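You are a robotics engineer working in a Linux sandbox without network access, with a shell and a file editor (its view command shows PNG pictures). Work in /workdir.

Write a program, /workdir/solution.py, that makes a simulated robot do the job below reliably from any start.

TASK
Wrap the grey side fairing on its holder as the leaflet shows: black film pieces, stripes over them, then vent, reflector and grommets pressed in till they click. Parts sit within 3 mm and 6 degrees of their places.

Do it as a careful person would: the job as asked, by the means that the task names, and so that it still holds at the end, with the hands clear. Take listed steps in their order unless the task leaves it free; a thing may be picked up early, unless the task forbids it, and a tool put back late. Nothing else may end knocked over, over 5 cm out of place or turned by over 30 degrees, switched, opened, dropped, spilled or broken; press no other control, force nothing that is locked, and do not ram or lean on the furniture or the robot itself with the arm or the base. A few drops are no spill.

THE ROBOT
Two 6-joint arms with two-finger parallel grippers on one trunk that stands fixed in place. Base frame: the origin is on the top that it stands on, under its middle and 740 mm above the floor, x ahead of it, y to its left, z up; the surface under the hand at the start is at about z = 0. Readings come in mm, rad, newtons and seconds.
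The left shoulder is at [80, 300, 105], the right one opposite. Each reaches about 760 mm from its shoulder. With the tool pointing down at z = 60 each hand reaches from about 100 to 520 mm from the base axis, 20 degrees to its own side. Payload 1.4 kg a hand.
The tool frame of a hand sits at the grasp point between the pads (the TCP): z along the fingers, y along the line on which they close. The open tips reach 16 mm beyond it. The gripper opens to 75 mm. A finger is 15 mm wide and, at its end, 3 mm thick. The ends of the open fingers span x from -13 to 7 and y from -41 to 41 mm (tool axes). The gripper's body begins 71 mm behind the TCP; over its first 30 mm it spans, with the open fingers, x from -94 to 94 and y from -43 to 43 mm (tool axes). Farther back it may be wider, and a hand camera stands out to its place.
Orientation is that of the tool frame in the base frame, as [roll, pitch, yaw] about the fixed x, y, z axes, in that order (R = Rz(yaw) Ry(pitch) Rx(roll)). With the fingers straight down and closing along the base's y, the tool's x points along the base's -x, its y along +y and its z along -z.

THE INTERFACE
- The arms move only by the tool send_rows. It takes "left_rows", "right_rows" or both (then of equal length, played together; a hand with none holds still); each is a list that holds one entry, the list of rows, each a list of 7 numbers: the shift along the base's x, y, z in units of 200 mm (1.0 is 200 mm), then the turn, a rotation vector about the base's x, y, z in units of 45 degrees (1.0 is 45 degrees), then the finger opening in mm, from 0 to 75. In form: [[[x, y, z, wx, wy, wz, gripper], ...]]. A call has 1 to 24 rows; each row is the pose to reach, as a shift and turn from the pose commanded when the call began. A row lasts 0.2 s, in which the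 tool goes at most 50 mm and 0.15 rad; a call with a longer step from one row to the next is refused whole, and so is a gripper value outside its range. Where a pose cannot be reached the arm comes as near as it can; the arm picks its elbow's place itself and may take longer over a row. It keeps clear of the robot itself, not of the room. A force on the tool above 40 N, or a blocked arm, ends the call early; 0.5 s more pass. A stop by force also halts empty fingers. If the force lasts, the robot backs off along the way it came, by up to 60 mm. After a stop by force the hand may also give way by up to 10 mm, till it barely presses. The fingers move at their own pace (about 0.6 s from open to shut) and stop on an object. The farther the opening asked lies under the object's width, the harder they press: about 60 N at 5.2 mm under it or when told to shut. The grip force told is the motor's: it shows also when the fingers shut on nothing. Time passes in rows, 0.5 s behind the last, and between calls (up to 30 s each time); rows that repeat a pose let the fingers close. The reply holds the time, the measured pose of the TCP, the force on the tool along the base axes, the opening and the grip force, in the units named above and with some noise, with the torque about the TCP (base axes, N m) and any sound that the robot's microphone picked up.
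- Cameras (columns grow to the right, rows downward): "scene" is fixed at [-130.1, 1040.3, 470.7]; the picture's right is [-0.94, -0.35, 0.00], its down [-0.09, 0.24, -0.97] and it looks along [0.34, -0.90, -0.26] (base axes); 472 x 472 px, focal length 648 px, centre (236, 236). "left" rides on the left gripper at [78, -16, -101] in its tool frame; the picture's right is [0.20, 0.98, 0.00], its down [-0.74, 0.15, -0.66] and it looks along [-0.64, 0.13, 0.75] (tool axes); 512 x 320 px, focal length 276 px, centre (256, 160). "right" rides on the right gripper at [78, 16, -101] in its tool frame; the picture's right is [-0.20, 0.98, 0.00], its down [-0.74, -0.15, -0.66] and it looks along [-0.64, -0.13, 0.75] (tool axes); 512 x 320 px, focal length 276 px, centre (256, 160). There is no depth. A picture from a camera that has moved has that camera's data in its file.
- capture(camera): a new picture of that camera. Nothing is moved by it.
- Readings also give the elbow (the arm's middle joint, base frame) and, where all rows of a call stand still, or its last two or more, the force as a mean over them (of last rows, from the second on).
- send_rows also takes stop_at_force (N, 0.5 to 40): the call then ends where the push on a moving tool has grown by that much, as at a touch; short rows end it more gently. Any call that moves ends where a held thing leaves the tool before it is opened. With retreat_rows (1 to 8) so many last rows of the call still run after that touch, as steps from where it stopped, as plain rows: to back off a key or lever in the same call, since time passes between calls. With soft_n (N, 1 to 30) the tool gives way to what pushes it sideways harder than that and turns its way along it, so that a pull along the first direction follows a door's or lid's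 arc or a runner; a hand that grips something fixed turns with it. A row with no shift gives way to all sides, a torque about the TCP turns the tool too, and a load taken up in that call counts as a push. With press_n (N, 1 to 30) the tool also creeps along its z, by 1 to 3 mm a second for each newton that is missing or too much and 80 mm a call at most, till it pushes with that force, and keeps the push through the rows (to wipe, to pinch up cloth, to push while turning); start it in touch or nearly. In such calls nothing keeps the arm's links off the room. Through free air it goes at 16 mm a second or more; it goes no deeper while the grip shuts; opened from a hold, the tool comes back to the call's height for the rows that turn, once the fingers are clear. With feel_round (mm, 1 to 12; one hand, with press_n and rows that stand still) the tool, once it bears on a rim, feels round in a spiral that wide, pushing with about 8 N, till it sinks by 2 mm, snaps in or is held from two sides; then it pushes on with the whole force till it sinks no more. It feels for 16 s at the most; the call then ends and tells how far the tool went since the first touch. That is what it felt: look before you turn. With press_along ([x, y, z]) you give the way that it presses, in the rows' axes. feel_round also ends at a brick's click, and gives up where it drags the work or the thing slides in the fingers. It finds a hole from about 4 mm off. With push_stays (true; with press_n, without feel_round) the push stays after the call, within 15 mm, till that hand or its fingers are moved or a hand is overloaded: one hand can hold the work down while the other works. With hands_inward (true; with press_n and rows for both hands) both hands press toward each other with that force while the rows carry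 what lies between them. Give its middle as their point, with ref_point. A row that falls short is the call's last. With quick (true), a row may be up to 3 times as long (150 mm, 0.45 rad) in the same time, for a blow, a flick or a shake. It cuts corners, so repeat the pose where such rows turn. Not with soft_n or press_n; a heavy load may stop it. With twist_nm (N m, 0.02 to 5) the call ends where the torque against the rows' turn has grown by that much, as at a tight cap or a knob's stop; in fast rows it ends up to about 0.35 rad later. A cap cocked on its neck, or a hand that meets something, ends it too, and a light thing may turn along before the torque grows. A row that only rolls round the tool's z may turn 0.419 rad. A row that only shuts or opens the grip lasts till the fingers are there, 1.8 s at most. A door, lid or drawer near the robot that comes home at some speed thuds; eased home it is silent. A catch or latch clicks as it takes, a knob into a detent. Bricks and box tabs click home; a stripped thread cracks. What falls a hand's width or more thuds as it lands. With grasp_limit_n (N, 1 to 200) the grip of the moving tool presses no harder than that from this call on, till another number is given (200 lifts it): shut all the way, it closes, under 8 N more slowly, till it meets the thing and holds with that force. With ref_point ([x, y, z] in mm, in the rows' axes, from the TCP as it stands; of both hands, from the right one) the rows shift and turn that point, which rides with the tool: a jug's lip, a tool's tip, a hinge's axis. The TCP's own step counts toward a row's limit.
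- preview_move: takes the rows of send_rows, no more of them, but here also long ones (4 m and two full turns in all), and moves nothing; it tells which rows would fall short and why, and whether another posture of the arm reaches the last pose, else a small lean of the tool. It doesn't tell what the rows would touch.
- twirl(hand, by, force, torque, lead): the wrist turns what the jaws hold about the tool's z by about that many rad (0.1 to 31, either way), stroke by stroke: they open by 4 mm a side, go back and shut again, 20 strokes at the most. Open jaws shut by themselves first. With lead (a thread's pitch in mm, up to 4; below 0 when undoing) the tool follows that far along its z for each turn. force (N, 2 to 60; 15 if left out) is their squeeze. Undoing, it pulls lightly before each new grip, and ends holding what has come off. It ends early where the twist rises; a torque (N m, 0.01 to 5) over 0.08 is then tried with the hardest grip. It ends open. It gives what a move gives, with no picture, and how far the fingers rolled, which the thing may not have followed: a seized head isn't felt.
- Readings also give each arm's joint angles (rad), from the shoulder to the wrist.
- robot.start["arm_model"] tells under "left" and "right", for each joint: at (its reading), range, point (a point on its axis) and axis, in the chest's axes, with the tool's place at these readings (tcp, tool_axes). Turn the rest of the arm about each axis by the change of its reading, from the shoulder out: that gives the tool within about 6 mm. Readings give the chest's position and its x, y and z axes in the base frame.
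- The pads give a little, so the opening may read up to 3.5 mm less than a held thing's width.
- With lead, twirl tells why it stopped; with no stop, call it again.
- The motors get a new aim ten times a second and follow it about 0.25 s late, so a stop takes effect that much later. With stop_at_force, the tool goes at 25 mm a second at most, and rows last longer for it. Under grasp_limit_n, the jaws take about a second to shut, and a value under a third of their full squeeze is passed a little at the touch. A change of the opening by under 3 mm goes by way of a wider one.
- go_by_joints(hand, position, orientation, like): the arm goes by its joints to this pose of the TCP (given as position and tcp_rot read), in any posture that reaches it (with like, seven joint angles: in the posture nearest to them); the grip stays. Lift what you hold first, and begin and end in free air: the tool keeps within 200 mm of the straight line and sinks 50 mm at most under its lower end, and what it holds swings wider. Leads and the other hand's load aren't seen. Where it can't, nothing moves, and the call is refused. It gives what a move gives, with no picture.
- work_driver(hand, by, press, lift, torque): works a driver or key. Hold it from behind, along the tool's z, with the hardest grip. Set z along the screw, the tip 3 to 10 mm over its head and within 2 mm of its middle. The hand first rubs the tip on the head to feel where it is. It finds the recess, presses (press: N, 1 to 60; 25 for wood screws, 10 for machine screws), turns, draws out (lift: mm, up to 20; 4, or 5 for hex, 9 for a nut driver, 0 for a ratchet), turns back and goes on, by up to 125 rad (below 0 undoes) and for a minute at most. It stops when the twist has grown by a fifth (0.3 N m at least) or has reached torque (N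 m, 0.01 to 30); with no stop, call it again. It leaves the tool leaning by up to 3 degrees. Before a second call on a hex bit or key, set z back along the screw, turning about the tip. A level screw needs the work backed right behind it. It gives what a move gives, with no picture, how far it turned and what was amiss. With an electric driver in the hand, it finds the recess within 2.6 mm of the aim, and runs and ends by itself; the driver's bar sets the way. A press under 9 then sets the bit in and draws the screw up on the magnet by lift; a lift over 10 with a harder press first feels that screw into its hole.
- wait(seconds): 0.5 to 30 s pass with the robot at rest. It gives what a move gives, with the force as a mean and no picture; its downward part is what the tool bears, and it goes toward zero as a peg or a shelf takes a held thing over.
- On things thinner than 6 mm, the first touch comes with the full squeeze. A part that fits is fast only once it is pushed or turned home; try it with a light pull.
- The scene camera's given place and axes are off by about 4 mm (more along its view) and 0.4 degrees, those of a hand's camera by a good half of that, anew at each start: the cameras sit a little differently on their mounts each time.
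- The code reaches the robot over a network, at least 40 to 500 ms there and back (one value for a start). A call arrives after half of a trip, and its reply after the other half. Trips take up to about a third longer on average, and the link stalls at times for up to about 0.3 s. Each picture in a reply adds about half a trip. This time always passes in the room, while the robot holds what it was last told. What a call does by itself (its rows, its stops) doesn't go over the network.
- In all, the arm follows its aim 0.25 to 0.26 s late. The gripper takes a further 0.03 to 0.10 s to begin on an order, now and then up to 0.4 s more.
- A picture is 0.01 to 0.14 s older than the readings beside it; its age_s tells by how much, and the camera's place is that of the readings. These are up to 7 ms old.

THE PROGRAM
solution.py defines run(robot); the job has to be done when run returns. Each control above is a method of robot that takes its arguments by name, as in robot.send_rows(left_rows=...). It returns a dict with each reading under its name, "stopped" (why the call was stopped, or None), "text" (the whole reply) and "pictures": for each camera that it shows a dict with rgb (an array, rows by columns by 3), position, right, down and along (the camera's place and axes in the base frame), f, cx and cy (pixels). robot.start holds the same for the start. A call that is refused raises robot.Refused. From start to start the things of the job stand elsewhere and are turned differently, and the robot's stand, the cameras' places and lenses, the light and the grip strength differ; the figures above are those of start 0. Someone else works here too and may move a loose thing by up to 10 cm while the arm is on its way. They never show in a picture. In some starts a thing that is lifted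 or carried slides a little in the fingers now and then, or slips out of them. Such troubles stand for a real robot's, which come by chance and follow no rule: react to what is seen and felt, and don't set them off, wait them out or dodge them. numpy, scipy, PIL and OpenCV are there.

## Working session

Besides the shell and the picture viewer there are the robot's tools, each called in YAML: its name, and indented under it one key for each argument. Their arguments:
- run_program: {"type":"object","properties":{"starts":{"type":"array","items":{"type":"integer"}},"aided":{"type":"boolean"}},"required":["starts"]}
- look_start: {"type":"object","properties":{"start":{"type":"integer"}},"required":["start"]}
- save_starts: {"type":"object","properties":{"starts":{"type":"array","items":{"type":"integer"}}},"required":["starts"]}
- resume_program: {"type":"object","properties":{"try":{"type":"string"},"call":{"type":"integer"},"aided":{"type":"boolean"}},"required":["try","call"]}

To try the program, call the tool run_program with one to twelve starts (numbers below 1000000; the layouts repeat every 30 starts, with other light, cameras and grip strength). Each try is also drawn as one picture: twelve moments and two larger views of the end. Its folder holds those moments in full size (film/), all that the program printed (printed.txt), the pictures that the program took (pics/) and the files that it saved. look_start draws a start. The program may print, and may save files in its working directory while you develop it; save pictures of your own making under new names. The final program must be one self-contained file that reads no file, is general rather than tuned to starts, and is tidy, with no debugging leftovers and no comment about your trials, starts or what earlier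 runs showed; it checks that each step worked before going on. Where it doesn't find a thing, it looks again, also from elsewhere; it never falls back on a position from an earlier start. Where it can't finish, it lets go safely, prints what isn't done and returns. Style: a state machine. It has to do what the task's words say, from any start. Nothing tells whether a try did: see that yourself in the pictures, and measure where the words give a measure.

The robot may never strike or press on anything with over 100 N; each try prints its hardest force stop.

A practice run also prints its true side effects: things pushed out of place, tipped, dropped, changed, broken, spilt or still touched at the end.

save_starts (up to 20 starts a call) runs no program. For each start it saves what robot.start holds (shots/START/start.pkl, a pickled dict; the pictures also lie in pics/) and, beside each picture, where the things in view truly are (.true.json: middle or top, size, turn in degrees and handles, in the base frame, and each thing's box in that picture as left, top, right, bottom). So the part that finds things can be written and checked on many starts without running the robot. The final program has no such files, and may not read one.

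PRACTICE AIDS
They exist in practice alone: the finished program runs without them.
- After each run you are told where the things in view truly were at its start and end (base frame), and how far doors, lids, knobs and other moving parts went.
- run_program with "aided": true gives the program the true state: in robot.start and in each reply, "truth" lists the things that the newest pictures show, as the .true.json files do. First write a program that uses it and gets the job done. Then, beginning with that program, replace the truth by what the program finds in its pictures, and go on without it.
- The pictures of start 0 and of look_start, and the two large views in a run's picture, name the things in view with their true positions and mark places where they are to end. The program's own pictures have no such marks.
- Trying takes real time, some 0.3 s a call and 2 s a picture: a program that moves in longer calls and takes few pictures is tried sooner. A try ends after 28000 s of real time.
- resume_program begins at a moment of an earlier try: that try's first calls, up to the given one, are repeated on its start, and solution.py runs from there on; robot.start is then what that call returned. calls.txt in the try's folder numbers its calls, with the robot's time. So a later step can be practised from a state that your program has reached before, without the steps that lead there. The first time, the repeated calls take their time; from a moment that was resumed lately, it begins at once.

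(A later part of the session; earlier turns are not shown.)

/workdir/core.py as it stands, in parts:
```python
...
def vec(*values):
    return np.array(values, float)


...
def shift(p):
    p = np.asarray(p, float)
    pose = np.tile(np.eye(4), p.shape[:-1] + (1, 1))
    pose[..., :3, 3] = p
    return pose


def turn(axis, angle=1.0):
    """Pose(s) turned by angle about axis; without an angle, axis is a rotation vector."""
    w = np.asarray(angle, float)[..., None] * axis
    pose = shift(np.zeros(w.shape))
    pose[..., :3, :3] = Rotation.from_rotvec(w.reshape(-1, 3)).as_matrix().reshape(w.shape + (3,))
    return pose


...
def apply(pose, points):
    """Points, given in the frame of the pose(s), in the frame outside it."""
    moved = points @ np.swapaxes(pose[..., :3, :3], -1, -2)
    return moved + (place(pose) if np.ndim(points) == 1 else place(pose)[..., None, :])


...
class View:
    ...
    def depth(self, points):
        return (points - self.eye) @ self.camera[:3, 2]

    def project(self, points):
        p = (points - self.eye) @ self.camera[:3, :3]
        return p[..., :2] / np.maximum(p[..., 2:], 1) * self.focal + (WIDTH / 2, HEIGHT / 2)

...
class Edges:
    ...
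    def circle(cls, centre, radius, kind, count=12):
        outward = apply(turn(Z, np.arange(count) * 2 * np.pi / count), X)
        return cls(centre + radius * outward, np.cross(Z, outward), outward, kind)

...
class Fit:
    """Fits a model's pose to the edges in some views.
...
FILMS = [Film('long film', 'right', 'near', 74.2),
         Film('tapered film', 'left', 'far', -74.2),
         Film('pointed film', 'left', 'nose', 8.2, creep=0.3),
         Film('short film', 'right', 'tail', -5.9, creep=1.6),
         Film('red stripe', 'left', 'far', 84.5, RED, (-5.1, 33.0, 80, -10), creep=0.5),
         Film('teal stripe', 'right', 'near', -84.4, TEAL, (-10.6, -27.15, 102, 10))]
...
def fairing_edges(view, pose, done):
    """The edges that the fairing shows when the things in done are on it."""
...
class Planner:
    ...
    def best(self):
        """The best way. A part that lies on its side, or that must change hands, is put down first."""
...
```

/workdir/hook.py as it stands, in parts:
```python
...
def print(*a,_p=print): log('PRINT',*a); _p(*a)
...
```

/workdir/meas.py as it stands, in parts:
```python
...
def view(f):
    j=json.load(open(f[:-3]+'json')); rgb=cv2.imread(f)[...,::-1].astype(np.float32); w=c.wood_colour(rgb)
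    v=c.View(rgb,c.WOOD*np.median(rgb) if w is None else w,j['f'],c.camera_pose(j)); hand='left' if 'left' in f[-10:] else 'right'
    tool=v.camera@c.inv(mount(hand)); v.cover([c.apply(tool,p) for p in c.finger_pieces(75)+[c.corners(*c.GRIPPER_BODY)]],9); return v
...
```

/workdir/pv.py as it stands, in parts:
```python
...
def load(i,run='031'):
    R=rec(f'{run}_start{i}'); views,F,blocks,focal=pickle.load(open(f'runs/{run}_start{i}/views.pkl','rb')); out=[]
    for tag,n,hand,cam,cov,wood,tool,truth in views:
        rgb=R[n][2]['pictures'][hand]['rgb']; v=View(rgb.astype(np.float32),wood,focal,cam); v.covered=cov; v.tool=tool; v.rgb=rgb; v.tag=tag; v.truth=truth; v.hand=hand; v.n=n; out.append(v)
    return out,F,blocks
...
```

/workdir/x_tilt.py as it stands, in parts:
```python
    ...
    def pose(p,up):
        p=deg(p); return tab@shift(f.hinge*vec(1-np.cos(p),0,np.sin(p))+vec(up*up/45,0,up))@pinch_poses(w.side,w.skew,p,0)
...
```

```bash
cd /workdir && for d in runs/063_start10{22,33,41,45}; do echo $d; awk '/FINAL long/{print; exit} /meas|STATE (lower|pin)/{print}' $d/log.txt | cut -c1-150; done; sed -n 50,125p hook.py
```

```text
runs/063_start1022
[51] STATE pinch long film t 106.3
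[75] meas S0.35 r0 tip  -1.4  -0.8 tab  -4.0  -2.3  -2.1 hd  1.7 sl 28 off [0. 0. 0.] skew 0 F
[77] meas S0.00 r1 tip   1.5   2.7 tab  -0.7   5.5  -2.2 hd -0.8 sl 12 off [1.3 5.3 1. ] skew -1 F
[79] meas S0.00 r2 tip  -3.2  -3.6 tab  -3.4  -0.3  -0.5 hd -1.0 sl 11 off [-0.1  1.5  2.1] skew -1 F
[81] meas S0.00 r3 tip   0.3   0.2 tab  -0.8   1.0  -0.5 hd -0.3 sl 13 off [1.8 1.7 2.4] skew -1 F
[83] meas S-0.06 r3 tip   0.6  -0.4 tab  -0.7   0.4  -1.4 hd -0.3 sl  8 off [1.8 1.7 2.4] skew -1 F
[85] meas S-0.11 r3 tip  -0.3  -0.3 tab  -1.2   0.9  -1.3 hd -0.7 sl  4 off [1.8 1.6 3.1] skew -1 F
[87] meas S-0.17 r3 tip   0.3   0.9 tab  -0.8   1.4  -1.8 hd -0.2 sl  1 off [2.4 1.2 3.7] skew -1 F
[89] meas S-0.43 r3 tip  -1.6  -0.9 tab  -1.5  -0.6  -1.9 hd -0.3 sl -1 off [2.9 1.1 4. ] skew -1 F
[91] meas S-0.70 r3 tip  -1.4  -0.8 tab  -1.4  -0.7  -1.7 hd -0.2 sl -1 off [2.9 1.3 4. ] skew -1 F
[93] meas S-0.97 r3 tip  -1.2  -0.6 tab  -1.1  -0.6  -1.3 hd -0.0 sl -1 off [2.8 1.5 4. ] skew -1 F
[95] meas S-1.00 r3 tip  -0.9  -0.7 tab  -0.9  -0.6  -1.4 hd -0.1 sl -1 off [2.8 1.5 4. ] skew -1 F
[95] STATE pin long film t 170.5
[129] FINAL long film x y deg [-0.68 -0.46  0.08] corner 2.4 col [0.1 0.1 0.1 0.  0.1 0.1 0.  0.1 0.1]
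runs/063_start1033
[50] STATE pinch long film t 116.9
[73] meas S0.35 r0 tip  -1.7  -5.2 tab  -2.7  -0.2  -0.8 hd -1.0 sl 28 off [0. 0. 0.] skew 5 F
[75] meas S0.35 r1 tip   0.1  -0.6 tab  -0.6   2.1  -0.4 hd  0.3 sl 29 off [1.7 2.7 0.4] skew 6 F
[77] meas S0.00 r2 tip   1.4   0.2 tab  -0.2   2.5  -1.5 hd -0.6 sl 11 off [1.6 3.8 0.6] skew 6 F
[79] meas S0.00 r3 tip  -0.3  -0.1 tab  -0.5   1.9  -0.9 hd -0.3 sl 10 off [0.8 3.1 1.4] skew 6 F
[81] meas S-0.06 r3 tip  -1.4   0.7 tab  -1.9   1.9  -2.2 hd -0.1 sl  5 off [0.8 3.1 1.4] skew 6 F
[83] meas S-0.11 r3 tip  -1.4  -0.2 tab  -0.8   1.1  -0.8 hd -0.3 sl  2 off [2.1 2.  2.4] skew 6 F
[85] meas S-0.38 r3 tip  -2.6  -1.5 tab  -1.8   0.0  -0.4 hd -0.8 sl -0 off [1.8 1.8 2.8] skew 6 F
[87] meas S-0.65 r3 tip  -2.8  -1.4 tab  -2.3  -0.0  -1.0 hd -0.7 sl -1 off [1.5 1.9 3. ] skew 6 F
[89] meas S-0.92 r3 tip  -2.4  -1.3 tab  -2.3  -0.1  -1.1 hd -0.6 sl -1 off [1.4 2.1 3.5] skew 6 F
[91] meas S-1.00 r3 tip  -2.2  -1.2 tab  -2.0   0.2  -0.2 hd -0.6 sl -1 off [1.3 2.2 4. ] skew 6 F
[91] STATE pin long film t 190.9
[124] FINAL long film x y deg [-1.8  -0.34 -0.5 ] corner 2.5 col [0.1 0.2 0.2 0.  0.1 0.2 0.  0.1 0.1]
runs/063_start1041
[53] STATE pinch long film t 113.0
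[76] meas S0.35 r0 tip  -2.8  -1.3 tab  -3.9  -0.9  -0.0 hd  0.2 sl 31 off [0. 0. 0.] skew 0 F
[78] meas S0.00 r1 tip   0.6  -0.1 tab  -0.6  -0.7  -2.1 hd  0.5 sl 10 off [2.8 1.5 0. ] skew 0 F
[80] meas S0.00 r2 tip   0.9   3.2 tab  -0.5   1.9  -1.6 hd  0.3 sl 11 off [2.4 2.  1.1] skew 0 F
[82] meas S0.00 r3 tip  -1.4  -1.3 tab  -1.3  -1.7  -0.3 hd  0.7 sl 10 off [1.9 0.3 1.9] skew 0 F
[84] meas S0.00 r4 tip   0.4   2.6 tab  -0.4   1.5  -1.3 hd  1.0 sl 10 off [2.8 1.7 2. ] skew 0 F
[86] meas S0.00 r5 tip  -0.2   1.1 tab  -0.4   1.8  -0.3 hd  0.2 sl 11 off [2.5 2.2 2.7] skew -1 F
[88] meas S-0.06 r5 tip  -2.1  -0.8 tab  -1.8   0.1  -0.7 hd -0.1 sl  6 off [2.5 2.2 2.7] skew -1 F
[90] meas S-0.11 r5 tip  -0.5   0.4 tab  -0.1   1.0  -0.3 hd -0.1 sl  3 off [4.1 2.5 3. ] skew -1 F
[92] meas S-0.17 r5 tip  -0.1  -0.8 tab   0.1  -0.0  -0.1 hd -0.2 sl  1 off [4.3 1.9 3.2] skew -1 F
[94] meas S-0.43 r5 tip  -1.5  -1.1 tab  -0.9  -0.2   0.1 hd -0.9 sl -1 off [4.2 1.8 3.2] skew -1 F
[96] meas S-0.70 r5 tip  -1.4  -1.0 tab  -1.1   0.2  -0.3 hd -0.8 sl -1 off [4.  2.3 3.2] skew -1 F
[98] meas S-0.97 r5 tip  -1.1  -0.8 tab  -0.8   0.5  -0.0 hd -0.6 sl -1 off [3.9 2.6 3.3] skew -1 F
[100] meas S-1.00 r5 tip  -1.1  -0.7 tab  -0.9   0.7  -0.3 hd -0.6 sl -1 off [3.8 2.7 3.4] skew -1 F
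[100] STATE pin long film t 183.5
[134] FINAL long film x y deg [-0.67  0.15 -0.43] corner 1.9 col [0.2 0.2 0.2 0.  0.1 0.1 0.  0.  0.1]
runs/063_start1045
[51] STATE pinch long film t 105.7
[75] meas S0.35 r0 tip  -1.1  -3.8 tab  -2.2  -2.7  -0.2 hd -0.3 sl 31 off [0. 0. 0.] skew 0 F
[77] meas S0.00 r1 tip   1.6  -2.6 tab  -0.2  -1.5  -1.0 hd -0.7 sl 13 off [1.1 3.3 0.1] skew 0 F
[79] meas S0.00 r2 tip   1.0  -0.4 tab  -0.0   0.8  -0.9 hd -0.1 sl 11 off [0.1 4.3 0.6] skew 0 F
[81] meas S0.00 r3 tip  -1.4  -1.6 tab  -1.3  -0.6   0.1 hd -0.3 sl 11 off [-0.5  4.4  1. ] skew 0 F
[83] meas S0.00 r4 tip   0.8   1.1 tab  -0.3   1.2  -1.0 hd  0.0 sl 11 off [0.4 5.1 1. ] skew 0 F
[85] meas S0.00 r5 tip  -0.2  -0.1 tab  -1.0  -0.3  -0.7 hd  0.1 sl 11 off [-0.1  4.5  1.5] skew 0 F
[87] meas S-0.06 r5 tip  -1.2   0.3 tab  -1.8   0.4  -0.4 hd -0.6 sl  9 off [-0.1  4.5  1.5] skew 0 F
[89] meas S-0.11 r5 tip  -0.0  -1.5 tab  -0.2  -1.1  -0.0 hd -0.8 sl  5 off [1.1 4.  1.7] skew 0 F
[91] meas S-0.17 r5 tip   0.1  -0.6 tab  -0.4   0.3  -0.6 hd -0.7 sl  1 off [1.3 4.7 1.7] skew 0 F
[93] meas S-0.43 r5 tip   0.2  -0.5 tab   0.0   0.7   0.2 hd -0.8 sl -0 off [1.5 5.  2. ] skew 0 F
[95] meas S-0.70 r5 tip   0.3  -0.7 tab   0.4   0.7  -0.5 hd -0.6 sl -1 off [1.6 5.3 1.9] skew 0 F
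[97] meas S-0.97 r5 tip   0.4  -0.6 tab   0.5   0.7  -1.1 hd -0.5 sl -1 off [1.5 5.4 2.1] skew 0 F
[99] meas S-1.00 r5 tip   0.4  -0.6 tab   0.4   0.7  -1.1 hd -0.5 sl -1 off [1.5 5.4 2.7] skew 0 F
[99] STATE pin long film t 175.0
[133] FINAL long film x y deg [ 0.75  0.27 -0.46] corner 1.6 col [0.1 0.2 0.2 0.  0.1 0.2 0.  0.1 0.2]
Fit.__init__=_fit
def print(*a,_p=print): log('PRINT',*a); _p(*a)
def make_job(robot):
    if not RESUME: return Job(robot)
    ck=_pk.load(open(f'/workdir/runs/{RESUME[0]}/ck.pkl','rb')); _N[0]=RESUME[1]
    return _load(ck[RESUME[1]],robot)
def drive(job,stop=lambda name,piece: False):
    _JOB[:]=[job]
    while job.state!=job.end:
        name,piece=job.state.__name__,getattr(job.state.__self__,'name','')
        _CK[_N[0]]=_dump(job)
        if name not in ('steer','lower'): log('STATE',name,piece,'t',job.cell.arms['left'].reply['t'])
        if stop(name,piece): break
        if _time.time()-_T0>LIMITS[0]*60: raise _Timeout()
        job.step()
watch(FilmWork,'plan',lambda r,s: log('plan',s.name,'pitch',np.degrees(s.pitches).round(),'roll',np.sign(s.rolls),'skew %.0f'%np.degrees(s.skew),'side',s.side,'angle %.0f'%np.degrees(s.angle)))
def _meas(r,s,v,ex):
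    if not r: log('measure FAILED'); return
    f=s.film; h=f.hold; tip=vec(f.length/2,0,0); ta=f.bent(s.shape,tip)-f.bent(ex,tip); tb=f.bent(s.shape,h)-f.bent(ex,h)
    if not ex[4:].any(): log('FINAL',s.name,'x y deg',s.shape[:3]*(1,1,57.3),'corner %.1f'%norm(f.bent(s.shape,f.outline)-f.outline).max(),'col',np.percentile(v.colours(v.project(apply(s.fairing@f.target,f.bent(s.shape,f.spots(5,3))))),(10,50,90),axis=1).T.ravel().round(1)); return
    log('meas S%.2f r%d'%(s.share,s.looks),'tip %5.1f %5.1f'%tuple(ta[:2]),'tab %5.1f %5.1f %5.1f'%tuple(tb),'hd %4.1f'%np.degrees(s.shape[2]),'sl %2.0f'%np.degrees(s.shape[-1]),'off',s.offset.round(1),'skew %.0f'%np.degrees(s.skew),'F' if s.fairing is not s.cell.fairing else '-')
watch(FilmWork,'measure',_meas)
def _blk(s,spread,f=FilmWork.see_block):
    a=s.tools()[PINCHING]; r=f(s,spread); b=s.tools()[PINCHING]; B=s.cell.blocks[s.holder.hand][:3,:3]
    log('see_block',r,'moved',(place(b)-place(a))@B,'tool off',(place(s.holder.tool)-place(b))@B); return r
FilmWork.see_block=_blk
watch(FilmWork,'dab',lambda r,s,a,tools: log('dab',a.hand,len(tools),'off',(place(a.tool)-place(tools[-1]))@(s.cell.fairing@s.lying)[:3,:3],'lean %.0f'%np.degrees(np.arccos(-tools[0][:3,2]@(s.cell.fairing@s.lying)[:3,2])),'force',a.force))
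_LAG=[]
watch(Arm,'lag',lambda r,s: _LAG.append(int(round(norm(r)))) if _sys._getframe(2).f_code.co_name=='peel' else None)
watch(FilmWork,'peel',lambda r,s: (log('lags',_LAG),_LAG.clear()))
def variant():
    import os,re
    log('cwd',os.getcwd()); m=re.search(r'start(\d+)',os.getcwd())
    if m and not RESUME: return int(m.group(1))//30
    for k in range(100):
        try: os.mkdir(f'/workdir/cnt/{k}'); return k
        except FileExistsError: pass
def half_survey(c,hand):
    for arm in c.arms.values():
        up = shift(75 * Z) @ arm.tool; outward = unit(np.cross(Z, place(up) - shoulder(arm.hand)))
        arm.glide(frame(place(up), up[:3, 0], apply(turn(outward, deg(-20)), -Z)))
    arm=c.arms[hand]; c.park(arm.other); c.calibrate(arm); c.find_block(arm); del c.bench.solids['unknown']
watch(Search,'examine',lambda r,s,part,p: log('examine',part.name,p.round(),None if r[0] is None else (r[0].name,place(r[1]).round(1),'tilt %.0f'%np.degrees(np.arccos(np.clip(r[1][2,2],-1,1))))))
watch(Search,'scan',lambda r,s,a,b: log('scan unseen',s.unseen.sum(),[(x[1].name[0],*x[0][:2].round().astype(int).tolist(),round(float(x[2]),1)) for x in s.blobs]))
watch(PartWork,'plan',lambda r,s: log('plan',s.name,s.arm.hand,s.hole,'cost %.1f lean %.0f roll %.0f op %.0f'%(s.pick.cost,np.degrees(s.pick.lean),np.degrees(s.pick.roll),s.pick.opening),'pick z',s.taking[:3,2],'x',s.taking[:3,0],'place z',(s.goal@s.grasp)[:3,2],'x',(s.goal@s.grasp)[:3,0],place(s.goal).round()))
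watch(PartWork,'in_hand',lambda r,s,v: log('in_hand',r,'tips',place(s.grasp).round(1),'turn',np.degrees(rotvec(s.grasp@inv(s.pick.grasp))).round(),'opening',s.arm.opening))
watch(PartWork,'touch',lambda r,s: log('touch tips',place(s.grasp).round(1),'at',place(s.held_pose()).round(1),'goal',place(inv(s.seat)@inv(s.cell.fairing)@s.goal).round(1)))
watch(globals(),'locate_part',lambda r,v,p,g,*a: log('locate',None if r[0] is None else ((place(r[0])-place(g))@v.tool[:3,:3]).round(1),r[1],'BLIND' if r[0] is g else ''))
_JOB=[]
def _pushlog(r,s,f,*a,**k):
    w=_JOB[0].queue[0]
    if f.any(): log('push',f[2],'force',s.force,'part-goal',place(inv(w.goal)@s.tool@inv(w.grasp)),'op',s.opening,s.heard)
watch(Arm,'push',_pushlog)
watch(PartWork,'move_part',lambda r,s,p: log('probe',place(p[-1])[:2],'->',r,'turn',np.degrees(rotvec(s.held_pose())),'F',s.arm.force,s.arm.heard))
watch(FilmWork,'rock_loose',lambda r,s,t: log('rock_loose',r,'lag %.1f'%norm(s.holder.lag())))
def _letgo(s,away,f=FilmWork.let_go):
    s.holder.snap(); f(s,away); log('let_go lag',s.holder.lag()@s.target[:3,:3],'helper',s.helper.lag()@s.target[:3,:3]); s.holder.snap()
FilmWork.let_go=_letgo
def _peel(s,f=FilmWork.peel):
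    r=f(s); return r
def _pinch(s,f=FilmWork.pinch):
    r=f(s); s.holder.snap(); return r
_pinch.__name__='pinch'; FilmWork.pinch=_pinch
```

```bash
cd /workdir && cat > ends.py <<'EOF'
"""ends.py RUN -> v/m.png: the fairing in the last moment of each try"""
import cv2,numpy as np,glob,sys
ims=[]
for d in sorted(glob.glob(f'runs/{sys.argv[1]}_start*')):
    im=cv2.imread(sorted(glob.glob(d+'/film/*.png'))[-1]); f=im.astype(float); b,g,r=cv2.split(f)
    teal=((g>1.5*r)&(b>1.5*r)&(g>50)).astype(np.uint8); red=((r>2*g)&(r>1.8*b)&(r>70)).astype(np.uint8)
    k=np.ones((41,41),np.float32); s=cv2.filter2D(teal.astype(np.float32),-1,k).clip(0,60)*cv2.filter2D(red.astype(np.float32),-1,k).clip(0,40)
    ys,xs=np.nonzero(s>=s.max()-1e-3); y,x=int(np.median(ys)),int(np.median(xs))
    c=im[max(y-56,0):y+56,max(x-56,0):x+56]; c=cv2.resize((255*(c/255.)**0.55).astype(np.uint8),(400,400),interpolation=cv2.INTER_CUBIC)
    cv2.putText(c,d[-4:],(3,16),0,0.6,(0,255,255),1); ims.append(c)
while len(ims)%4: ims.append(0*ims[0])
cv2.imwrite('v/m.png',np.vstack([np.hstack(ims[i:i+4]) for i in range(0,len(ims),4)]))
EOF
python3 ends.py 070; python3 - <<'EOF'
import pickle,glob,collections
for f in sorted(glob.glob('/workdir/runs/06[0-8]_*/rec.pkl')):
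    try: R=pickle.load(open(f,'rb'))
    except Exception as e: continue
    last={}
    for r in R[-12:]:
        for t in (r[2].get('truth') or []) if isinstance(r[2],dict) else []:
            if 'film' in t['name'] and t['centre'][2]<60: last[t['name'][:5]]=(t['centre'][2],t.get('foot_top_z'),t.get('tilt'),t['size'])
    if last: print(f[14:27],last)
EOF
```

```text
063_start1022 {'long ': (35.0, [28.0, 43.0], 19, [166.0, 42.0, 0.0]), 'taper': (36.0, [28.0, 44.0], 20, [156.0, 41.0, 0.0]), 'point': (34.0, [26.0, 43.0], 12, [75.0, 71.0, 0.0]), 'short': (34.0, [24.0, 43.0], 15, [61.0, 81.0, 0.0])}
063_start1023 {'long ': (35.0, [28.0, 43.0], 19, [166.0, 42.0, 0.0]), 'taper': (35.0, [27.0, 43.0], 20, [156.0, 41.0, 0.0]), 'point': (35.0, [26.0, 43.0], 12, [75.0, 71.0, 0.0]), 'short': (34.0, [24.0, 43.0], 15, [61.0, 81.0, 0.0])}
063_start1027 {'long ': (35.0, [27.0, 42.0], 19, [166.0, 42.0, 0.0]), 'taper': (35.0, [27.0, 43.0], 20, [156.0, 41.0, 0.0]), 'point': (34.0, [26.0, 43.0], 12, [75.0, 71.0, 0.0]), 'short': (33.0, [24.0, 43.0], 15, [61.0, 81.0, 0.0])}
063_start1028 {'long ': (35.0, [27.0, 42.0], 19, [166.0, 42.0, 0.0]), 'taper': (36.0, [27.0, 44.0], 20, [156.0, 41.0, 0.0]), 'point': (35.0, [26.0, 43.0], 12, [75.0, 71.0, 0.0]), 'short': (34.0, [25.0, 43.0], 15, [61.0, 81.0, 0.0])}
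063_start1029 {'long ': (35.0, [28.0, 43.0], 19, [166.0, 42.0, 0.0]), 'taper': (35.0, [27.0, 44.0], 20, [156.0, 41.0, 0.0]), 'point': (34.0, [26.0, 43.0], 12, [75.0, 71.0, 0.0]), 'short': (14.0, [-2.0, 31.0], 23, [61.0, 81.0, 0.0])}
063_start1033 {'long ': (35.0, [28.0, 43.0], 19, [166.0, 42.0, 0.0]), 'taper': (35.0, [27.0, 44.0], 20, [156.0, 41.0, 0.0]), 'point': (34.0, [26.0, 43.0], 12, [75.0, 71.0, 0.0]), 'short': (34.0, [25.0, 43.0], 15, [61.0, 81.0, 0.0])}
063_start1041 {'long ': (35.0, [28.0, 43.0], 19, [166.0, 42.0, 0.0]), 'taper': (35.0, [27.0, 43.0], 20, [156.0, 41.0, 0.0]), 'point': (35.0, [26.0, 43.0], 12, [75.0, 71.0, 0.0]), 'short': (33.0, [24.0, 43.0], 15, [61.0, 81.0, 0.0])}
063_start1043 {'long ': (35.0, [27.0, 43.0], 19, [166.0, 42.0, 0.0]), 'taper': (35.0, [27.0, 43.0], 20, [156.0, 41.0, 0.0]), 'point': (34.0, [26.0, 43.0], 12, [75.0, 71.0, 0.0]), 'short': (33.0, [24.0, 42.0], 15, [61.0, 81.0, 0.0])}
063_start1045 {'long ': (35.0, [28.0, 43.0], 19, [166.0, 42.0, 0.0]), 'taper': (36.0, [28.0, 44.0], 20, [156.0, 41.0, 0.0]), 'point': (34.0, [26.0, 43.0], 12, [75.0, 71.0, 0.0]), 'short': (33.0, [24.0, 43.0], 15, [61.0, 81.0, 0.0])}
063_start1046 {'long ': (35.0, [28.0, 43.0], 19, [166.0, 42.0, 0.0]), 'taper': (35.0, [27.0, 43.0], 20, [156.0, 41.0, 0.0]), 'point': (34.0, [26.0, 43.0], 12, [75.0, 71.0, 0.0]), 'short': (34.0, [24.0, 43.0], 15, [61.0, 81.0, 0.0])}
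063_start1047 {'long ': (35.0, [28.0, 43.0], 19, [166.0, 42.0, 0.0]), 'point': (34.0, [26.0, 43.0], 12, [75.0, 71.0, 0.0]), 'short': (33.0, [24.0, 42.0], 15, [61.0, 81.0, 0.0]), 'taper': (35.0, [27.0, 43.0], 20, [156.0, 41.0, 0.0])}
063_start1049 {'long ': (35.0, [27.0, 43.0], 19, [166.0, 42.0, 0.0]), 'taper': (35.0, [27.0, 43.0], 20, [156.0, 41.0, 0.0]), 'point': (34.0, [26.0, 43.0], 12, [75.0, 71.0, 0.0]), 'short': (34.0, [25.0, 43.0], 15, [61.0, 81.0, 0.0])}
066_start13/r {'short': (55.0, [39.0, 72.0], 26, [61.0, 81.0, 0.0])}
066_start2/re {'short': (34.0, [25.0, 43.0], 15, [61.0, 81.0, 0.0])}
066_start27/r {'short': (35.0, [26.0, 44.0], 15, [61.0, 81.0, 0.0])}
066_start29/r {'short': (35.0, [25.0, 44.0], 15, [61.0, 81.0, 0.0])}
066_start32/r {'short': (34.0, [25.0, 43.0], 15, [61.0, 81.0, 0.0])}
066_start39/r {'short': (34.0, [24.0, 43.0], 15, [61.0, 81.0, 0.0])}
066_start43/r {'short': (34.0, [25.0, 43.0], 15, [61.0, 81.0, 0.0])}
066_start57/r {'short': (34.0, [25.0, 43.0], 15, [61.0, 81.0, 0.0])}
066_start59/r {'short': (34.0, [25.0, 44.0], 15, [61.0, 81.0, 0.0])}
066_start9/re {'short': (32.0, [23.0, 41.0], 15, [61.0, 81.0, 0.0])}
067_start13/r {'short': (34.0, [25.0, 43.0], 15, [61.0, 81.0, 0.0])}
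067_start27/r {'short': (34.0, [25.0, 43.0], 15, [61.0, 81.0, 0.0])}
067_start29/r {'short': (34.0, [25.0, 43.0], 15, [61.0, 81.0, 0.0])}
067_start32/r {'short': (33.0, [24.0, 43.0], 15, [61.0, 81.0, 0.0])}
067_start39/r {'short': (34.0, [24.0, 43.0], 15, [61.0, 81.0, 0.0])}
067_start57/r {'short': (34.0, [25.0, 43.0], 15, [61.0, 81.0, 0.0])}
067_start59/r {'short': (34.0, [24.0, 43.0], 15, [61.0, 81.0, 0.0])}
067_start9/re {'short': (33.0, [24.0, 43.0], 15, [61.0, 81.0, 0.0])}
```

View /workdir/v/m.png

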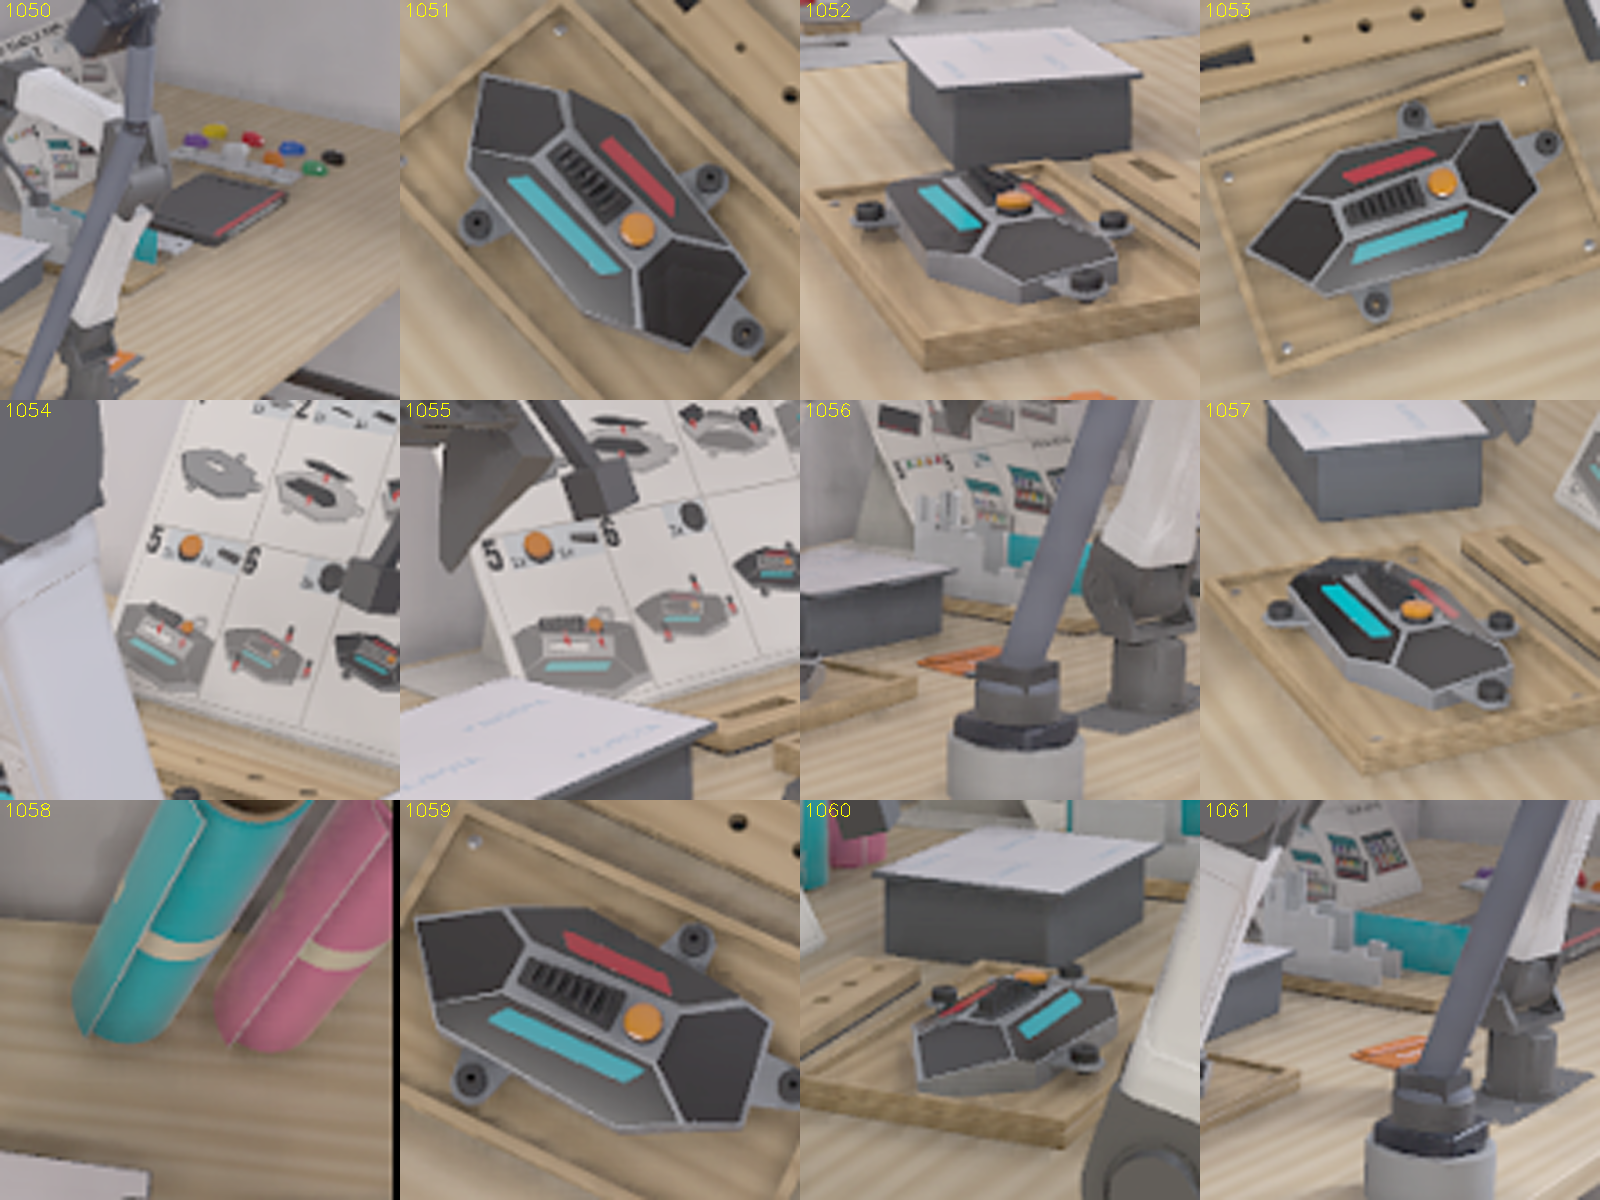

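```bash
cd /workdir && cat > tabv.py <<'EOF'
import sys,glob,numpy as np,cv2,core as c
from meas import view
d='runs/070_start1051'; fx,fy=318,59; film=c.FILMS[1]; ims=[]
for n,k in [(245,2),(268,2),(274,2),(307,3),(377,4),(401,4),(428,5),(453,5),(482,6),(488,6),(521,6),(524,6),(533,6),(574,6),(591,6),(668,6)]:
    f=glob.glob(f'{d}/pics/{n:03d}_*.png')[0]; v=view(f); done={g.name:g.target for g in c.FILMS[:k]}; best=None
    for dx in (-20,-10,0,10,20):
        for dy in (-20,-10,0,10,20):
            fit=c.Fit([v],lambda v,p:c.fairing_edges(v,p,done),c.shift([fx+dx,fy+dy,0])@c.turn(c.Z,-np.pi/2),c.FREE,(16,12,10,7,5,3,2))
            if best is None or fit.found>best.found: best=fit
    T=best.pose@film.target; p=v.project(c.apply(T,film.outline)); m=v.project(c.apply(T,c.vec(-62,0,0))); h=int(max(275.6*42/v.depth(c.apply(T,c.vec(-62,0,0))),20)); S=384/(2*h)
    im=cv2.imread(f); im=(255*(im/255.)**0.55).astype(np.uint8)
    M=np.array([[S,0,-S*(m[0]-.5-h)],[0,S,-S*(m[1]-.5-h)]]); im=cv2.warpAffine(im,M,(384,384),flags=cv2.INTER_CUBIC)
    for q in (p-m+h)*S: cv2.circle(im,tuple(q.round().astype(int).clip(-999,999).tolist()),3,(0,255,0),1)
    q=(v.project(c.apply(T,c.vec(-76,-4.2,10)))-m+h)*S; cv2.circle(im,tuple(q.round().astype(int).clip(-999,999).tolist()),3,(0,0,255),1)
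    cv2.putText(im,str(n),(3,16),0,0.6,(0,255,255),1); ims.append(im)
cv2.imwrite('v/m.png',np.vstack([np.hstack(ims[i:i+4]) for i in range(0,len(ims),4)]))
EOF
python3 tabv.py
```

```text
(no output)
```

View /workdir/v/m.png

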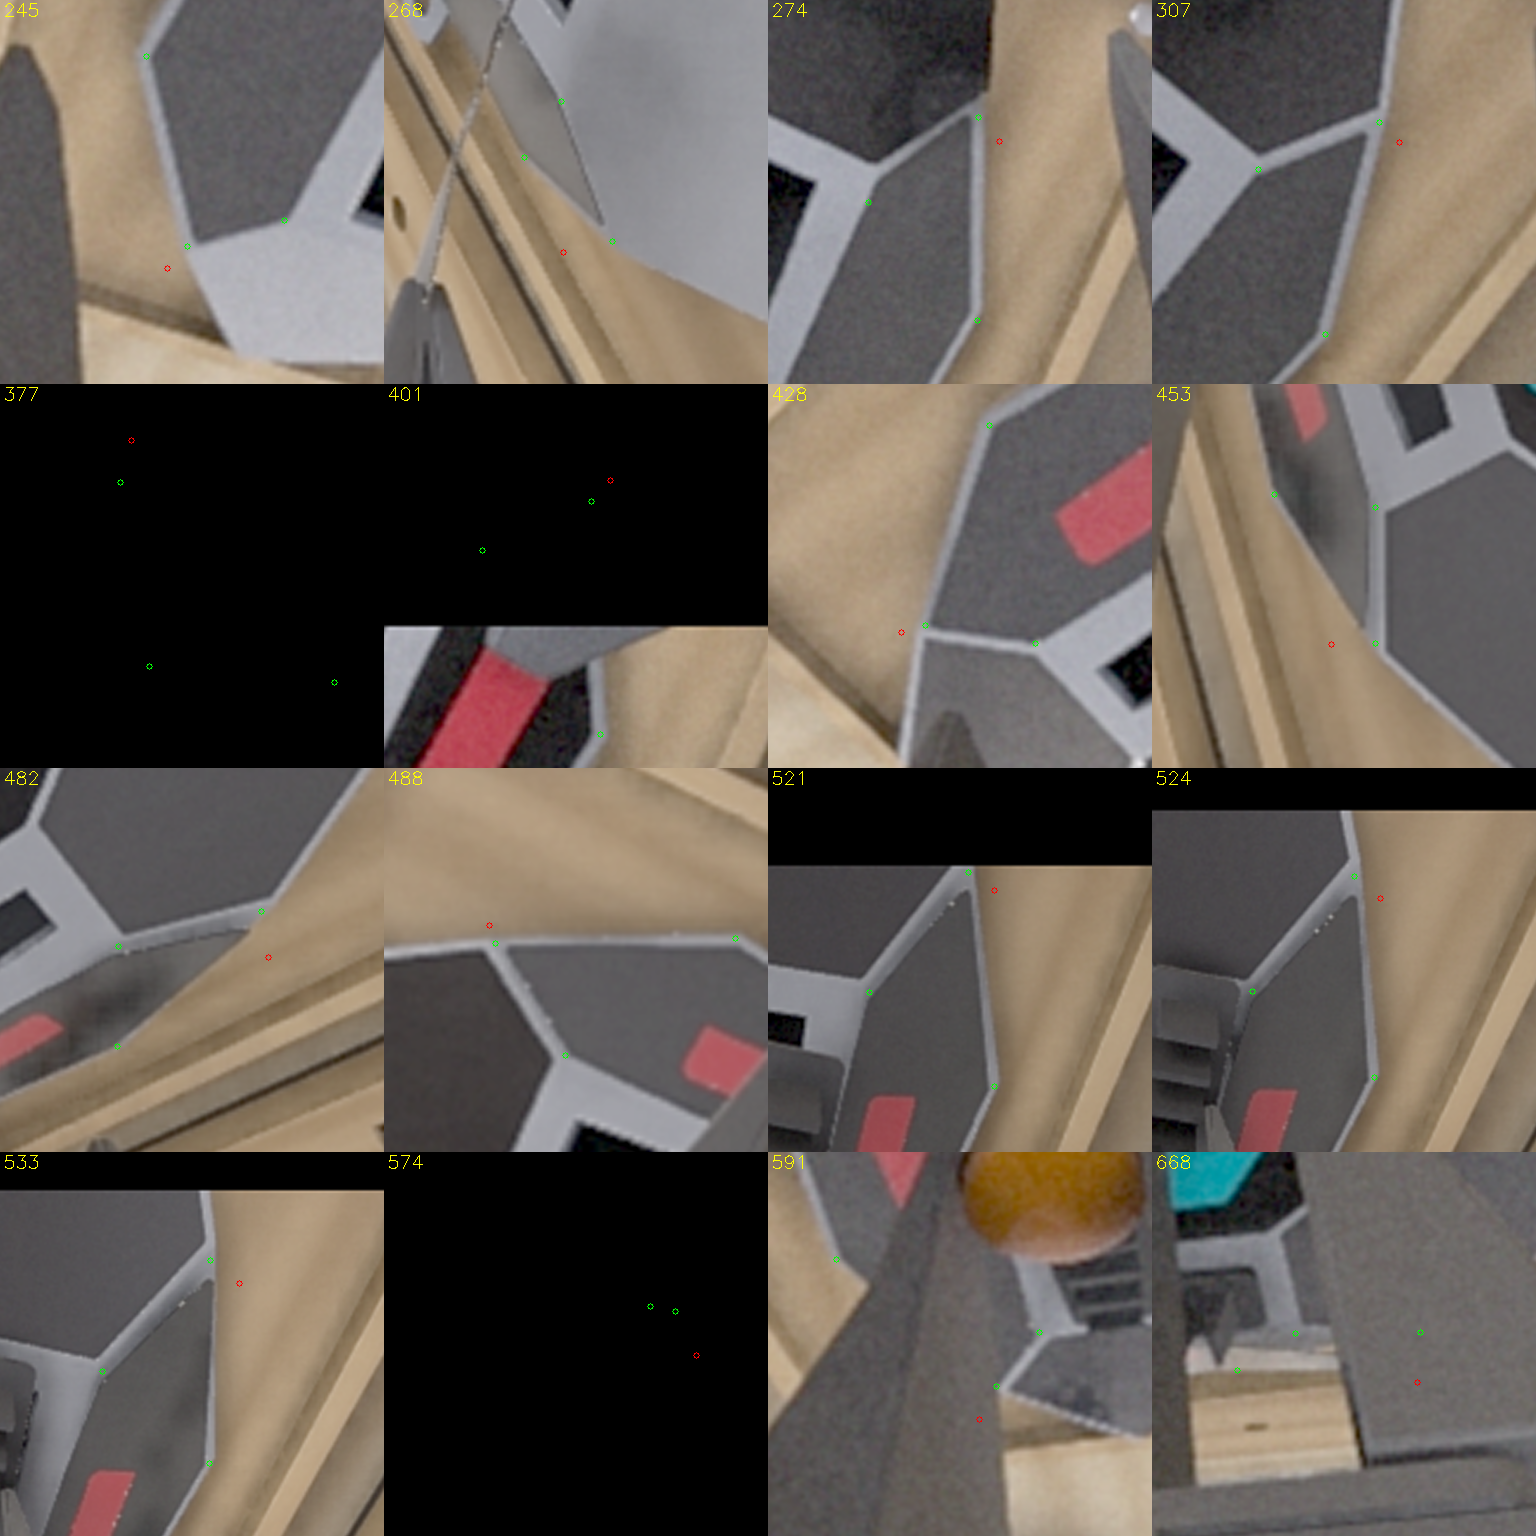

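```bash
cd /workdir && cmp solution.py final_A.py && echo same && wc -l solution.py src/*.py && ls runs | tail -30
```

```text
same
  2630 solution.py
   147 src/a_head.py
    98 src/b_arm.py
   244 src/c_see.py
   212 src/d_things.py
   471 src/e_robot.py
   239 src/f_find.py
   151 src/g_cell.py
   450 src/h_film.py
   561 src/i_part.py
    57 src/j_job.py
  5260 total
067_start59
067_start9
068_start1033
068_start1041
068_start1043
068_start1046
068_start8
069_start116
069_start146
069_start176
069_start23
069_start26
069_start38
069_start53
069_start56
069_start8
069_start83
069_start86
070_start1050
070_start1051
070_start1052
070_start1053
070_start1054
070_start1055
070_start1056
070_start1057
070_start1058
070_start1059
070_start1060
070_start1061
```

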